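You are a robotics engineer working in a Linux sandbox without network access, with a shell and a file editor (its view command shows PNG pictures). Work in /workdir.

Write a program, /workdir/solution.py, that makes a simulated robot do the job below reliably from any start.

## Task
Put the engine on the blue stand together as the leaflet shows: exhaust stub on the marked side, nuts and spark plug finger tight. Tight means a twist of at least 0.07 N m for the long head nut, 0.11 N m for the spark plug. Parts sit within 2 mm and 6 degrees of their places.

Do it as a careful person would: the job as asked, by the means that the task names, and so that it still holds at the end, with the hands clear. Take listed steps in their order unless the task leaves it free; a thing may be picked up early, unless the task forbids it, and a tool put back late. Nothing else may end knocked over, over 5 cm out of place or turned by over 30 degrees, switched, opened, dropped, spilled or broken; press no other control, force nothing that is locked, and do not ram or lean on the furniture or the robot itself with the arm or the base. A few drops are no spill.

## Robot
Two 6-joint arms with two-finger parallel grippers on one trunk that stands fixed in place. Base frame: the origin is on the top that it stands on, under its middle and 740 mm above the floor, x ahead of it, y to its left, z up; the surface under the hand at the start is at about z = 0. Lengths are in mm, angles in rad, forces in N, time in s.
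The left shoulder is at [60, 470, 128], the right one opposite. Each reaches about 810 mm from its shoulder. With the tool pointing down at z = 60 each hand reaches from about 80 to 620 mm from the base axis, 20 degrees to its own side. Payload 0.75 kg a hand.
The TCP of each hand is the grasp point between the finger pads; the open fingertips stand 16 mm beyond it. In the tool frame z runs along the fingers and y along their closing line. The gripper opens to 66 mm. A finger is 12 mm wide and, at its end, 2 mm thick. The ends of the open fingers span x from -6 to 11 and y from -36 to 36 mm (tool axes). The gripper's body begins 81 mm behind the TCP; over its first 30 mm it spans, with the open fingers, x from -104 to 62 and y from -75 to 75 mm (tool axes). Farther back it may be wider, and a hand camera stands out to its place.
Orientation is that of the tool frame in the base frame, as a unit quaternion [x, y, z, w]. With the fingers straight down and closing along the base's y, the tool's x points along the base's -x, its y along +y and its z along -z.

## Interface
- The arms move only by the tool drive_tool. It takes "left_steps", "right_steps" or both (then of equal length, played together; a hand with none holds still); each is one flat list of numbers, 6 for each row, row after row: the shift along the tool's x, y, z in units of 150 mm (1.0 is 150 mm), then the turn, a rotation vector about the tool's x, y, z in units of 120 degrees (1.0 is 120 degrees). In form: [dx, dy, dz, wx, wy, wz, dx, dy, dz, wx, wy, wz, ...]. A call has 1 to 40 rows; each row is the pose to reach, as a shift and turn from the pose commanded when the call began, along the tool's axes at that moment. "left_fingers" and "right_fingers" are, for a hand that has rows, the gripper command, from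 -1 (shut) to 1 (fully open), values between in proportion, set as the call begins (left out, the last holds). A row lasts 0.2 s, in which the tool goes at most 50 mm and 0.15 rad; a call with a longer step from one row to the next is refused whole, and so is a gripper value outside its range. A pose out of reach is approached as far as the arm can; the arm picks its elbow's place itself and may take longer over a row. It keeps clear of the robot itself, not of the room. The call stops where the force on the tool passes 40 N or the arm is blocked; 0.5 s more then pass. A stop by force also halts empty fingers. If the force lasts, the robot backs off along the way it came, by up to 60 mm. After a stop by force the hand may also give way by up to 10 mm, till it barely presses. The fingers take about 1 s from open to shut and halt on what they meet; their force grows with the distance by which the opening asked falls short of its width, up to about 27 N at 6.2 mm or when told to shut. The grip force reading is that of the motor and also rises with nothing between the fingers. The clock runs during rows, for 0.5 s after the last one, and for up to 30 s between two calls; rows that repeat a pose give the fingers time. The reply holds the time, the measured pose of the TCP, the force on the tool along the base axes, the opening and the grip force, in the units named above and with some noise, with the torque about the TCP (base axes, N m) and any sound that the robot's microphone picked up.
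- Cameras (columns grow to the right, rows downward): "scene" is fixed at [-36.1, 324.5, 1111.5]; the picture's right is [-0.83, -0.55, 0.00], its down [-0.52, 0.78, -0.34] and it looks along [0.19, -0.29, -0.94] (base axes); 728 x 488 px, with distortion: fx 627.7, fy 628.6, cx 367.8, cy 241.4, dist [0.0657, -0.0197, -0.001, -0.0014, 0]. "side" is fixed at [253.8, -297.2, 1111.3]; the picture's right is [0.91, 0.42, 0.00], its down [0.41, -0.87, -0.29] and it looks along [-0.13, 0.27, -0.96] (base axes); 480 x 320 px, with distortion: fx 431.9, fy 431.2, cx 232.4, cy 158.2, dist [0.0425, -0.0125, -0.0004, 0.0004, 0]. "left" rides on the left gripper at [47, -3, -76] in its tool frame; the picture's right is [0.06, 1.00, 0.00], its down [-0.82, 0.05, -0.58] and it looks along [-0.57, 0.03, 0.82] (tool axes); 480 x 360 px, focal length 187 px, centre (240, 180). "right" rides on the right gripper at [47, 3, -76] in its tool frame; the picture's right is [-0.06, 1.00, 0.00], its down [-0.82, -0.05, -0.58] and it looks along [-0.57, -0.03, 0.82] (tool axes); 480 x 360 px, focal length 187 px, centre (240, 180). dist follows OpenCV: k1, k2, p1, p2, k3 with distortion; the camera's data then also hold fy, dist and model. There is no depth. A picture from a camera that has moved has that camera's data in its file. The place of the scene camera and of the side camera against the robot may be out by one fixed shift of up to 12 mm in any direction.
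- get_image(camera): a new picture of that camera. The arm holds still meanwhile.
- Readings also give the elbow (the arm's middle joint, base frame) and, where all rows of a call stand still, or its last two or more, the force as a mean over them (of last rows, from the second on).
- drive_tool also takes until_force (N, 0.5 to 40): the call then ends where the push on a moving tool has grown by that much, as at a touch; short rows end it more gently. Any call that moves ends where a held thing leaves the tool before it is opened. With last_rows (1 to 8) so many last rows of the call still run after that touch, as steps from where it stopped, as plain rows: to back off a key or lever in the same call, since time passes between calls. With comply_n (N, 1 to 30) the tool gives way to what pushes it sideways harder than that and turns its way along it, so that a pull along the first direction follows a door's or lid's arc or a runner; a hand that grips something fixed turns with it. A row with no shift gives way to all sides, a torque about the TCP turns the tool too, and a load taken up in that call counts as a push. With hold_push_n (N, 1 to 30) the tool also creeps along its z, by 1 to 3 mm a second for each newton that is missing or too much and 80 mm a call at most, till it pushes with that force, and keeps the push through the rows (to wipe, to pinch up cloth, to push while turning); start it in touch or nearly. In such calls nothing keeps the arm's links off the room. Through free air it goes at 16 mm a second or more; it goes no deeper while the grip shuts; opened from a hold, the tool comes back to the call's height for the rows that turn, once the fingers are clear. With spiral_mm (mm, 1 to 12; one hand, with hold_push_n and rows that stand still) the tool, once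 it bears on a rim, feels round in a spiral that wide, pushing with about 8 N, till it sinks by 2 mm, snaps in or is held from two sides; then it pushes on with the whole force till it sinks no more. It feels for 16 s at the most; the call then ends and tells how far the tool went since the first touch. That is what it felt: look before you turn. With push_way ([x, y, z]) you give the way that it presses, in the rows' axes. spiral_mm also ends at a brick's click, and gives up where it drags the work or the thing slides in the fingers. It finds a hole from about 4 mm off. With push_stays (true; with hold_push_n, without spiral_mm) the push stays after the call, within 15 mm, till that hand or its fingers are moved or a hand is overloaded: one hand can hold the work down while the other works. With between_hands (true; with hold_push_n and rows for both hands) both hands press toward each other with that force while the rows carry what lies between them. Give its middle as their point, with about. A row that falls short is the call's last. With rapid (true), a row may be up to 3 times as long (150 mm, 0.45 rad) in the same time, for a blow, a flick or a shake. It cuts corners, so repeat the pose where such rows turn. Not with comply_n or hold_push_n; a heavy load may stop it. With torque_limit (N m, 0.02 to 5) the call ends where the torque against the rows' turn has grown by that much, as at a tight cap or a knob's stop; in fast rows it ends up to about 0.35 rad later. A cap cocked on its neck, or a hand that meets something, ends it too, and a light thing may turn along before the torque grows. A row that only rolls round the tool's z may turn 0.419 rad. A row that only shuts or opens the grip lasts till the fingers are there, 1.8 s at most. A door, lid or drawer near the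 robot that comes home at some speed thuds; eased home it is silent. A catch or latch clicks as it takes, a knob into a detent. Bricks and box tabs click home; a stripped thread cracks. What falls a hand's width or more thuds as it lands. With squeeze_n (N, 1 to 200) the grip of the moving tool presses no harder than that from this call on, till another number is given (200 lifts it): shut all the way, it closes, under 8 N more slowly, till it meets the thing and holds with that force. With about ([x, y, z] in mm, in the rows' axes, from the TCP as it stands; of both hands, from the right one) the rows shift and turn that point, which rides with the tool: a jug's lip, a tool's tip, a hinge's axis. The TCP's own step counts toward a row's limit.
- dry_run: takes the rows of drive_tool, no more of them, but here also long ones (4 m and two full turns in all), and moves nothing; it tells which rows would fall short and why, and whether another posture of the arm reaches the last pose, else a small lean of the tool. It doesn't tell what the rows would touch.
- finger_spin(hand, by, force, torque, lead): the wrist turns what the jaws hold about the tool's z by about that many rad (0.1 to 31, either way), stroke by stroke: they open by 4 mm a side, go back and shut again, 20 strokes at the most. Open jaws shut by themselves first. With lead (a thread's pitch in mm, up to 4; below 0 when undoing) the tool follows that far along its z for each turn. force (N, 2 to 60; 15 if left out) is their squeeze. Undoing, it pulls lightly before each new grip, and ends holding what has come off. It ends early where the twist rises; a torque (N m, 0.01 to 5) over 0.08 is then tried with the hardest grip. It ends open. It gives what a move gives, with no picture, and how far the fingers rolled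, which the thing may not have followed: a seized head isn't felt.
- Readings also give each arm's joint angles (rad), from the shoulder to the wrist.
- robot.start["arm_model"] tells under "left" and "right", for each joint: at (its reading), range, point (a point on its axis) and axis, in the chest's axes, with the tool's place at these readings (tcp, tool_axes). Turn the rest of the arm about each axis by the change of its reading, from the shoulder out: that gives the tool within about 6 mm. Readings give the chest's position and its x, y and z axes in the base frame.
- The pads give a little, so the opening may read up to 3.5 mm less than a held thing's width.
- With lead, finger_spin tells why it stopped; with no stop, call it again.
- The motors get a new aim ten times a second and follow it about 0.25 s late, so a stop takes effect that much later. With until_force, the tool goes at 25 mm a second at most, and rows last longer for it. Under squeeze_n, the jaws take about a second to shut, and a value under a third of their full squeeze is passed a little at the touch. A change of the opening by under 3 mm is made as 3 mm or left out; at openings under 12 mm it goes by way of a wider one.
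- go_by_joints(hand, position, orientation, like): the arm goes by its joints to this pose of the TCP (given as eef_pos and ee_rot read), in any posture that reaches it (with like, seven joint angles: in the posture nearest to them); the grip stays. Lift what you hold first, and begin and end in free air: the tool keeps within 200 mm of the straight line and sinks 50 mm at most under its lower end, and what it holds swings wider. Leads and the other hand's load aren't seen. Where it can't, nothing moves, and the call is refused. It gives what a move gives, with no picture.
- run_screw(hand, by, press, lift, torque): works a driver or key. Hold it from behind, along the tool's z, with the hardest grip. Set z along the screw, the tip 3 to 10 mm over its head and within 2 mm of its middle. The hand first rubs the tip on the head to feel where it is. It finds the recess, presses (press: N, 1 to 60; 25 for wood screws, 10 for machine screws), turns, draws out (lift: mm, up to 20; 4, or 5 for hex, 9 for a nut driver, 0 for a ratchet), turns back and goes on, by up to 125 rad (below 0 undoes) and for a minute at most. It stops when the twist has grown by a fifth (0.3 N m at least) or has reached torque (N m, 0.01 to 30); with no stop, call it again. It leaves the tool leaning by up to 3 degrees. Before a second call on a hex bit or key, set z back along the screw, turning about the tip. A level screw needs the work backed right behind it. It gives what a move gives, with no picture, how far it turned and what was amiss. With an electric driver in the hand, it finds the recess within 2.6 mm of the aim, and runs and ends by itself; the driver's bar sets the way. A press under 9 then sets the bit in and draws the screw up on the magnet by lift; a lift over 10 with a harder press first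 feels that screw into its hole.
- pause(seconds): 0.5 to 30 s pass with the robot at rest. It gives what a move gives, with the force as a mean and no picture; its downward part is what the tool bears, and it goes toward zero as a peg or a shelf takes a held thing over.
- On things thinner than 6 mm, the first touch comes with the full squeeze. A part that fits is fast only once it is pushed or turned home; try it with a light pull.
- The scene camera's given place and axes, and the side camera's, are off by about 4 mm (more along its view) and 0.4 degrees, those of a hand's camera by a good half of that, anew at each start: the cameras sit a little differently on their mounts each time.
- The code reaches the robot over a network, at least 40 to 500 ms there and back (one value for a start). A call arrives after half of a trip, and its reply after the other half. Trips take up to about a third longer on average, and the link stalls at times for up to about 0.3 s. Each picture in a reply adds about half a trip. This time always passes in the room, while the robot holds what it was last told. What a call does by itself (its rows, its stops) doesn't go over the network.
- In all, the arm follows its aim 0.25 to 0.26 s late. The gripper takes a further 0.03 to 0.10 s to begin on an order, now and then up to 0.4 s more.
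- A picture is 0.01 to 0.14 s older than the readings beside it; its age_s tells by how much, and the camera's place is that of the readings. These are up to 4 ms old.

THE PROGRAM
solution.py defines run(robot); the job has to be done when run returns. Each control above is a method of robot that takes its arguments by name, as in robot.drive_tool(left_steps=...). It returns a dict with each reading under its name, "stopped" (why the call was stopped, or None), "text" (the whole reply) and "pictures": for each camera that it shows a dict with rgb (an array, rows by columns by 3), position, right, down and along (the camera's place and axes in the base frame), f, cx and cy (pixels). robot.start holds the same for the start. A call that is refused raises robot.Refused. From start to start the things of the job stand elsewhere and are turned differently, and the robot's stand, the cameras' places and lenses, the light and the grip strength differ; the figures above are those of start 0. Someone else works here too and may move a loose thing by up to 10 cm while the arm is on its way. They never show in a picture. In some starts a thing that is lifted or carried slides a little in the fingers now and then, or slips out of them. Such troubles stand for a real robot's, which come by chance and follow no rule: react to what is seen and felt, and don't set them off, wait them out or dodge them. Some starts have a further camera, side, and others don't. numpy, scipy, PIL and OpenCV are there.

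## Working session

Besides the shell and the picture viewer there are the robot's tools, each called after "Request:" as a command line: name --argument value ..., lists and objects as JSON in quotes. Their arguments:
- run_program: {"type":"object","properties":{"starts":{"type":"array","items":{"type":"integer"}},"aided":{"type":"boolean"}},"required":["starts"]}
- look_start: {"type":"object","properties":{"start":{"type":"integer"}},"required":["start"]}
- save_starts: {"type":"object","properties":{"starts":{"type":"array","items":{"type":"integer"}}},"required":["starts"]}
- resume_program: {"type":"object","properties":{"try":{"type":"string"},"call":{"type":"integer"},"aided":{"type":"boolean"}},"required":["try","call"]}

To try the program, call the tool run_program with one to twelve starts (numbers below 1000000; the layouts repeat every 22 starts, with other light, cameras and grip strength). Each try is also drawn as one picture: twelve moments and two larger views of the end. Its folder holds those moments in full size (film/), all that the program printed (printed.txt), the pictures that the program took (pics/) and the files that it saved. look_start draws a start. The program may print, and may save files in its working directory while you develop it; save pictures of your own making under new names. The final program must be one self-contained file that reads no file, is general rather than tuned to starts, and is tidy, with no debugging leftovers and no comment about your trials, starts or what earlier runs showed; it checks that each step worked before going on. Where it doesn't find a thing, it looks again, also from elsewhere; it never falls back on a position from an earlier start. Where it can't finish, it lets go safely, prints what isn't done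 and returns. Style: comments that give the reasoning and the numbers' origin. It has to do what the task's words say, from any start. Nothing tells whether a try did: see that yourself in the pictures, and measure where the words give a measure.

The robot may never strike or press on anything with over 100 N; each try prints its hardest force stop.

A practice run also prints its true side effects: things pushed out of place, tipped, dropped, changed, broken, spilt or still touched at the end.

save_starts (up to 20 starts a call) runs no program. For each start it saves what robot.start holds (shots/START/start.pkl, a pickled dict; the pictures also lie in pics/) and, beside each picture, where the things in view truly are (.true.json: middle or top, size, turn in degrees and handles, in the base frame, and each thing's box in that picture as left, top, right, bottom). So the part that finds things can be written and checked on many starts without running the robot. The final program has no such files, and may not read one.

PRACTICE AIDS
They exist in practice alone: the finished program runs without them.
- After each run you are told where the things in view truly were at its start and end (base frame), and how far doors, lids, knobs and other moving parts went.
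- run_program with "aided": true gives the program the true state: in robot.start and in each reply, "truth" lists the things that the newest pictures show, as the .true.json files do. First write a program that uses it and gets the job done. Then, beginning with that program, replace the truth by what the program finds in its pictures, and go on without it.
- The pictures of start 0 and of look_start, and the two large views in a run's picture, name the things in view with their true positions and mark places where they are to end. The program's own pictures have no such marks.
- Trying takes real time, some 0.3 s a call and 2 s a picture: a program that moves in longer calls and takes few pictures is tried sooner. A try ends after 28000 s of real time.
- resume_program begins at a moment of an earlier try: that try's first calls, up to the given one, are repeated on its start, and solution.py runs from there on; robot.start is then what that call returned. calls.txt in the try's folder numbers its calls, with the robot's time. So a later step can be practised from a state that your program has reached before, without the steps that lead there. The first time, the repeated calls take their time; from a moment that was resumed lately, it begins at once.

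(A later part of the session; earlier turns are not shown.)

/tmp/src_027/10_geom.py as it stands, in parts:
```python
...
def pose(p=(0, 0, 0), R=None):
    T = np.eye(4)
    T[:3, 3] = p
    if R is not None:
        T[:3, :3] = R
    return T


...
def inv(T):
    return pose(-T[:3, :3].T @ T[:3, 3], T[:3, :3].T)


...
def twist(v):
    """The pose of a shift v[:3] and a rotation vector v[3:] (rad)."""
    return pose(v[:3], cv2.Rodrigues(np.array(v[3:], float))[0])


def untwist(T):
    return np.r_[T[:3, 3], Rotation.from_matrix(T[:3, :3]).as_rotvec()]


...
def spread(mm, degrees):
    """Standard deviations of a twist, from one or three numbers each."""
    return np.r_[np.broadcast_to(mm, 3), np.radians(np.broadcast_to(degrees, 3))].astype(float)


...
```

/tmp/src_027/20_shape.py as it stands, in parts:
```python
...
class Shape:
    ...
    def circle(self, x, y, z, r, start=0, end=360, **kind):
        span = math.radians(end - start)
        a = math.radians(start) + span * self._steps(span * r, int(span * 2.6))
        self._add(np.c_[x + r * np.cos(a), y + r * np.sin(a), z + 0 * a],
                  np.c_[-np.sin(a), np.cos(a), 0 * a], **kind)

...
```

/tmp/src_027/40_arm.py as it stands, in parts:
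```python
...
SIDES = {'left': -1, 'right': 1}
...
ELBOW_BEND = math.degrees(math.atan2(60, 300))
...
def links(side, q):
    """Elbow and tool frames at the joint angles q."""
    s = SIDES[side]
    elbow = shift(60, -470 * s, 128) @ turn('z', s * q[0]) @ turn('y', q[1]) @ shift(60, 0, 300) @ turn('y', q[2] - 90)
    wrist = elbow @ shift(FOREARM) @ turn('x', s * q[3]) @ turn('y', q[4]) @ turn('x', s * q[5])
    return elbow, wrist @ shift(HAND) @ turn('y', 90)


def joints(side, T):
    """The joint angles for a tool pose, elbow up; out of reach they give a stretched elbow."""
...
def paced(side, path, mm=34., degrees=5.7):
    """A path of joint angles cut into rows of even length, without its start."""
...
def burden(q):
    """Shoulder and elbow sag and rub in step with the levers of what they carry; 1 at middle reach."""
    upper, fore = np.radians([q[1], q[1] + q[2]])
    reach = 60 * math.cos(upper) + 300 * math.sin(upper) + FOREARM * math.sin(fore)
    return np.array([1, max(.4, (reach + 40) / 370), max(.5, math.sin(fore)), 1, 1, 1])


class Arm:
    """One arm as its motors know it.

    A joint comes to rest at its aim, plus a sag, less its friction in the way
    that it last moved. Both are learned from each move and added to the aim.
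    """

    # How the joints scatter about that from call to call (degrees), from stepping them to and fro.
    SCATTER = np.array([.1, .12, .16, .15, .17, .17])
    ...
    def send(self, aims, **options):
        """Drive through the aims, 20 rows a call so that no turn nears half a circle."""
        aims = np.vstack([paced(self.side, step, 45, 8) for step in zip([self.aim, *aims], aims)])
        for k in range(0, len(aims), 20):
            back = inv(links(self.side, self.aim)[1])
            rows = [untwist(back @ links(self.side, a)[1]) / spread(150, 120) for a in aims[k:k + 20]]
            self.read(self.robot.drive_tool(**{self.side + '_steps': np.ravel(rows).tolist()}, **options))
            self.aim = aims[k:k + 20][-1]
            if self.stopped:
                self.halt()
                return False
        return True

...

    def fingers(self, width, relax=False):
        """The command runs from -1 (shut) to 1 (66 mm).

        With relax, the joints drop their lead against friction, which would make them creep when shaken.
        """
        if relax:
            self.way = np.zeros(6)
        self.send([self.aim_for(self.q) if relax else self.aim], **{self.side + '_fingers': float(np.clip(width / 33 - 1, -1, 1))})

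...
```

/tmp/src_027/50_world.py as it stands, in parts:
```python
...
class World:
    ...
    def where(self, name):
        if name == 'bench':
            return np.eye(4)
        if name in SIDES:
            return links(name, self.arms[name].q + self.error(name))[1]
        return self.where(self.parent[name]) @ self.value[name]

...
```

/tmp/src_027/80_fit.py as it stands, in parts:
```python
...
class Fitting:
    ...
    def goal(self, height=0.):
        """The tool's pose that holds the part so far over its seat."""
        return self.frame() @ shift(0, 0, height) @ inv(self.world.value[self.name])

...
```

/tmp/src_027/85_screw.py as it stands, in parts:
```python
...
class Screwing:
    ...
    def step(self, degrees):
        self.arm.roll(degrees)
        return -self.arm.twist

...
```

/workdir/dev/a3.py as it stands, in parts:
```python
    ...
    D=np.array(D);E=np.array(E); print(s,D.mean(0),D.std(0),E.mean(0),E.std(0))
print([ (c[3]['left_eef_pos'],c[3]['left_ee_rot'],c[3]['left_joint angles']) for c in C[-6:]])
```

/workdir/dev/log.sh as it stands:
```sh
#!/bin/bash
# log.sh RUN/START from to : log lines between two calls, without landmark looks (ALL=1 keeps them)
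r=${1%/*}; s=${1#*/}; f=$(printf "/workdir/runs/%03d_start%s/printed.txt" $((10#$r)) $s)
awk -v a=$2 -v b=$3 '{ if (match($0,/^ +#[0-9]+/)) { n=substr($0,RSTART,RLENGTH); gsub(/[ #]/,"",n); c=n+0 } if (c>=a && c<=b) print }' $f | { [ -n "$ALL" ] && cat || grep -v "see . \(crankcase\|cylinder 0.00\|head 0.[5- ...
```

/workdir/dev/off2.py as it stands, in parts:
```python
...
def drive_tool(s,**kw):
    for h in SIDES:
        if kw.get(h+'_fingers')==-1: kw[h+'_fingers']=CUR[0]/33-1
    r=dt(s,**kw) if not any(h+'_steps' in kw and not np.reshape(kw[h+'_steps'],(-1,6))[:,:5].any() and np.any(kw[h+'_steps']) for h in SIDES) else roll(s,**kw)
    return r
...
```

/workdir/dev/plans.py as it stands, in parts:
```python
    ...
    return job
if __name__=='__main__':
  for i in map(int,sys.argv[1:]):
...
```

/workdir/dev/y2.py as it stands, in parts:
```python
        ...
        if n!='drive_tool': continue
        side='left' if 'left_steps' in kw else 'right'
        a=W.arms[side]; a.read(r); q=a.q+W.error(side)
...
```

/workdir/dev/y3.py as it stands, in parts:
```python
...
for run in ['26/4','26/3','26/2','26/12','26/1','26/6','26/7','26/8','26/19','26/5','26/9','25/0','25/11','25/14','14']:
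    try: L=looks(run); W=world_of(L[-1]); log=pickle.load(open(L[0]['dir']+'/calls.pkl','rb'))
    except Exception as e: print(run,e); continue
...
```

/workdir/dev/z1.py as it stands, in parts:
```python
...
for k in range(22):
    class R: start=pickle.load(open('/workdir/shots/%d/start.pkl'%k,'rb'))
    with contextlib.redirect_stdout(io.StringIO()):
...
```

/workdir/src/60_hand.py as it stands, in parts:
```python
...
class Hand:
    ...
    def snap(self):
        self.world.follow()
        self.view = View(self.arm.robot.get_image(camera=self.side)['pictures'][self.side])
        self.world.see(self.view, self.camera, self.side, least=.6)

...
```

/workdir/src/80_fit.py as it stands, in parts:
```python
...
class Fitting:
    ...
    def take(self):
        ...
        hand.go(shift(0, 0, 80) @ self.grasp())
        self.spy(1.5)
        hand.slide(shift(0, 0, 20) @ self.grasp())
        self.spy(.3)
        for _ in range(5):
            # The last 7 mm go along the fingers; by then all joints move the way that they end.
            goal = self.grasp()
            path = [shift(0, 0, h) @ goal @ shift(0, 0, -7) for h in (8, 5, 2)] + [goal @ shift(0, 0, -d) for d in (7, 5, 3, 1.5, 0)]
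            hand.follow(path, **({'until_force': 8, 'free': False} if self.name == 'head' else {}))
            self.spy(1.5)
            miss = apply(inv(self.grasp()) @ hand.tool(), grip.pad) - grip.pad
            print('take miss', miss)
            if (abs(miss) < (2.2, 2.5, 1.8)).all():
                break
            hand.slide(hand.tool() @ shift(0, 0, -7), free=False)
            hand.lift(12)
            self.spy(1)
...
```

View /workdir/v/a.png

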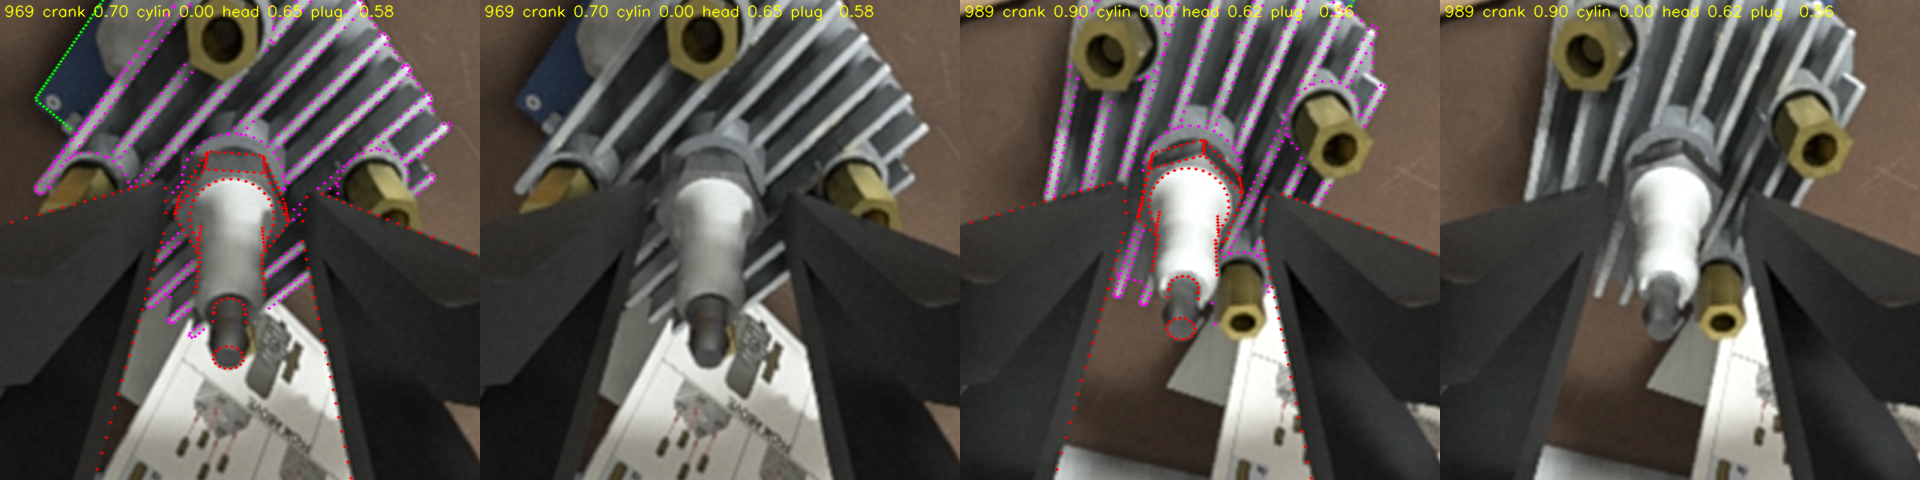

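```bash
cd /workdir
python3 - <<'EOF'
import pickle,numpy as np
for s,a,b in((20,968,988),(21,838,858)):
    L=pickle.load(open('/workdir/runs/027_start%d/calls.pkl'%s,'rb'))
    print(s,[(round(r['left_eef_pos'][2],1),r['left_grip_width']) for n,f,k,r in L if a<=n<=b and f=='drive_tool'])
s=open('/workdir/src/40_arm.py').read()
i=s.index('class Arm:'); j=s.index('    def fingers(')
new='''def jacobian(side, q):
    """The tool's twist in the base frame for one degree of each joint."""
    back = inv(links(side, q)[1])
    return np.stack([untwist(links(side, q + step)[1] @ back) / 1e-3 for step in np.eye(6) * 1e-3], 1)


class Arm:
    """One arm as its motors know it.

    A joint comes to rest at its aim, plus a sag, less its friction in the way
    that it last moved. The rows count from the robot's own aim, which it never
    tells and which a stop changes. A Kalman filter learns all three from each
    move through free air.
    """

    # In degrees, from stepping the joints to and fro: the mean sag, how far it varies with the posture,
    # and how the joints scatter from call to call.
    SAG = np.array([0, .95, .6, 0, 0, 0])
    SAG_SPREAD = np.array([.15, .25, .25, .15, .2, .2])
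    SCATTER = np.array([.1, .12, .16, .15, .17, .17])

    def __init__(self, robot, side):
        self.robot, self.side = robot, side
        self.read(robot.start)
        self.sag, self.friction = self.SAG, np.array([.3, .5, .42, .12, .1, .25])
        self.doubt = np.diag(np.r_[self.SAG_SPREAD, [.1] * 6, [0] * 6] ** 2)
        self.halt(.3)

    def read(self, reply):
        def get(name):
            return reply[self.side + '_' + name]
        self.reply, self.stopped = reply, reply['stopped'] or 'out of reach' in reply['text'] and 'out of reach'
        tool = pose(get('eef_pos'), Rotation.from_quat(get('ee_rot')).as_matrix())
        self.q, self.width, self.force = joints(self.side, tool), get('grip_width'), np.array(get('contact_force'))
        self.twist = float(tool[:3, 2] @ get('torque'))

    def aim_for(self, q):
        return q - burden(q) * (self.sag - self.friction * self.way)

    def halt(self, degrees=.8):
        """A stop moves the robot's own aim to about where the arm is."""
        self.way, self.odd = np.zeros(6), False
        self.aim = self.aim_for(self.q)
        self.doubt[12:] = self.doubt[:, 12:] = 0
        self.distrust(degrees)

    def distrust(self, degrees):
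        ways = jacobian(self.side, self.q) * degrees
        self.doubt[12:, 12:] += ways @ ways.T

    def send(self, aims, **options):
        """Drive through the aims, 20 rows a call so that no turn nears half a circle."""
        aims = np.vstack([paced(self.side, step, 45, 8) for step in zip([self.aim, *aims], aims)])
        for k in range(0, len(aims), 20):
            back = inv(links(self.side, self.aim)[1])
            rows = [untwist(back @ links(self.side, a)[1]) / spread(150, 120) for a in aims[k:k + 20]]
            self.read(self.robot.drive_tool(**{self.side + '_steps': np.ravel(rows).tolist()}, **options))
            self.aim = aims[k:k + 20][-1]
            if self.stopped:
                self.halt()
                return False
        return True

    def drive(self, rows, dwell=1, free=True, **options):
        """Follow rows of joint readings; free says that nothing is expected to hold the arm back."""
        start, passed, aims = self.q, self.q, []
        for row in rows:
            # A joint changes its way once it has to go back by more than the readings' grain.
            moves = abs(row - passed) > .05
            self.way = np.where(moves, np.sign(row - passed), self.way)
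            passed = np.where(moves, row, passed)
            aims.append(self.aim_for(row))
        done = self.send(np.array(aims + aims[-1:] * dwell), **options)
        if done and free:
            self.learn(rows[-1], abs(rows[-1] - start).max())
        return done

    def learn(self, goal, travel):
        keep = math.exp(-.02 - travel / 100)
        self.sag = self.SAG + keep * (self.sag - self.SAG)
        self.doubt[:6] *= keep
        self.doubt[:, :6] *= keep
        self.doubt[:12, :12] += np.diag(np.r_[(1 - keep ** 2) * self.SAG_SPREAD ** 2, [min(.04, .002 * travel) ** 2] * 6])
        load, miss = burden(goal), self.q - self.aim - burden(goal) * (self.sag - self.friction * self.way)
        H = np.hstack([np.diag(load), np.diag(-load * self.way), np.linalg.inv(jacobian(self.side, self.aim))])
        # Near the stretched elbow, half a millimetre of reach is a large turn of three joints.
        stretch = np.array([0, .06, .12, 0, .06, 0]) / math.sin(math.radians(goal[2] - ELBOW_BEND) / 2)
        noise = np.diag(self.SCATTER ** 2 + stretch ** 2 + (self.way == 0) * (load * self.friction) ** 2)
        if miss @ np.linalg.solve(H @ self.doubt @ H.T + noise, miss) > 40:
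            # Once, on a short way, the hand may have met something; else the robot's aim lies elsewhere.
            if travel < 15 and not self.odd:
                self.odd = True
                return
            self.distrust(abs(miss).max() / 2)
        gain = self.doubt @ H.T @ np.linalg.inv(H @ self.doubt @ H.T + noise)
        step, self.doubt, self.odd = gain @ miss, self.doubt - gain @ H @ self.doubt, False
        self.doubt = (self.doubt + self.doubt.T) / 2
        self.sag, self.friction = self.sag + step[:6], np.clip(self.friction + step[6:12], 0, 1.2)
        self.aim = self.aim + H[:, 12:] @ step[12:]

'''
open('/workdir/src/40_arm.py','w').write(s[:i]+new+s[j:])
EOF
cat > dev/y13.py <<'EOF'
# replay the arm filter on logged calls: one-step prediction error of free drives
from dbg import *
import re
globals().update(load('1','4'))
np.set_printoptions(precision=2,suppress=True)
def replay(d):
    s=int(d.split('start')[1]); L=pickle.load(open(d+'/calls.pkl','rb'))
    ends={int(m[1]):(np.fromstring(m[3],sep=' '),np.fromstring(m[2],sep=' ')) for m in re.finditer(r'#(\d+) t\d+ . n\d+ by \[(.*?)\] miss \[(.*?)\]',open(d+'/printed.txt').read())}
    class R: start=pickle.load(open('/workdir/shots/%d/start.pkl'%s,'rb'))
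    A={h:Arm(R,h) for h in SIDES}; out=[]; q0={h:A[h].q for h in SIDES}
    for k,(n,f,kw,r) in enumerate(L):
        if f!='drive_tool': continue
        h='left' if 'left_steps' in kw else 'right'; a=A[h]
        rows=np.reshape(kw[h+'_steps'],(-1,6))*spread(150,120); T=links(h,a.aim)[1]; passed=a.aim
        roll=not rows[:,:5].any()
        if roll: a.aim=a.aim+np.eye(6)[5]*np.degrees(rows[-1,5])*SIDES[h]; a.way[5]=np.sign(rows[-1,5])*SIDES[h] or a.way[5]
        else:
            for row in rows:
                q=joints(h,T@twist(row)); mv=abs(q-passed)>.05; a.way=np.where(mv,np.sign(q-passed),a.way); passed=np.where(mv,q,passed)
            a.aim=q
            if h+'_fingers' in kw and abs(rows).max()>1e-6: a.way=np.zeros(6)
        a.read(r)
        if a.stopped: a.halt()
        elif n in ends:
            pred=a.aim+burden(a.q)*(a.sag-a.friction*a.way); old,by=ends[n]
            nxt=L[k+1] if k+1<len(L) else None
            free=np.linalg.norm(by)>60 or (nxt and nxt[1]=='get_image' and len(rows)<10 and 'until_force' not in kw)
            if free:
                out.append((np.linalg.norm(by),np.linalg.norm(old),np.linalg.norm(links(h,pred)[1][:3,3]-links(h,a.q)[1][:3,3])))
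                a.learn(a.q,abs(a.q-q0[h]).max())
        if n in ends or roll: q0[h]=a.q
    return np.array(out),A
if __name__=='__main__':
    for s in (10,13,15,17,18,20,21):
        o,A=replay('/workdir/runs/027_start%d'%s); far=o[:,0]>60
        print(s,'far old',np.percentile(o[far,1],[50,90]),'new',np.percentile(o[far,2],[50,90]),' near old',np.percentile(o[~far,1],[50,90]),'new',np.percentile(o[~far,2],[50,90]),A['left'].friction,A['right'].friction)
EOF
cd dev; python3 y13.py
```

```text
20 [(236.8, 30.6), (239.8, 30.6), (240.1, 30.6), (240.5, 30.6), (240.7, 30.6), (242.8, 30.6), (242.8, 11.0), (242.9, 11.0), (242.9, 10.9), (242.9, 10.9), (242.9, 10.9), (242.9, 10.6), (242.9, 10.9), (242.9, 10.9), (242.9, 10.9), (242.9, 10.9), (242.8, 10.9), (242.9, 10.9), (242.9, 10.7), (243.1, 30.7)]
21 [(241.6, 30.8), (244.8, 30.8), (245.0, 30.8), (245.3, 30.8), (245.5, 30.8), (245.6, 30.8), (245.7, 19.9), (246.4, 18.7), (247.4, 10.9), (247.5, 10.9), (247.5, 10.9), (247.5, 10.9), (247.5, 10.9), (247.6, 10.9), (247.6, 10.9), (247.6, 10.9), (247.6, 10.9), (247.7, 10.9), (247.7, 10.9), (247.6, 30.8)]
10 far old [1.84 4.04] new [2.07 4.22]  near old [1.61 3.27] new [1.75 3.33] [0.25 0.56 0.43 0.13 0.06 0.33] [0.31 0.48 0.43 0.03 0.16 0.25]
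13 far old [2.22 3.97] new [2.38 4.39]  near old [1.7  3.21] new [1.76 3.92] [0.21 0.43 0.45 0.03 0.05 0.17] [0.12 0.55 0.44 0.04 0.13 0.18]
15 far old [2.25 4.55] new [1.74 3.88]  near old [1.81 3.33] new [1.59 3.25] [0.2  0.55 0.5  0.1  0.13 0.25] [0.17 0.59 0.69 0.04 0.21 0.22]
17 far old [2.26 4.64] new [1.97 3.71]  near old [1.47 3.09] new [1.38 3.67] [0.29 0.4  0.54 0.11 0.16 0.28] [0.25 0.4  0.58 0.07 0.07 0.36]
18 far old [2.52 4.75] new [2.43 5.09]  near old [1.73 3.14] new [1.67 3.37] [0.17 0.5  0.46 0.05 0.25 0.34] [0.22 0.44 0.39 0.08 0.05 0.22]
20 far old [2.87 6.19] new [2.3  5.61]  near old [2.35 4.61] new [1.93 3.93] [0.22 0.44 0.64 0.01 0.13 0.24] [0.12 0.61 0.41 0.07 0.1  0.19]
21 far old [1.8  3.42] new [1.63 3.46]  near old [1.45 3.61] new [1.46 3.13] [0.19 0.49 0.45 0.09 0.02 0.27] [0.29 0.59 0.63 0.06 0.15 0.24]
```

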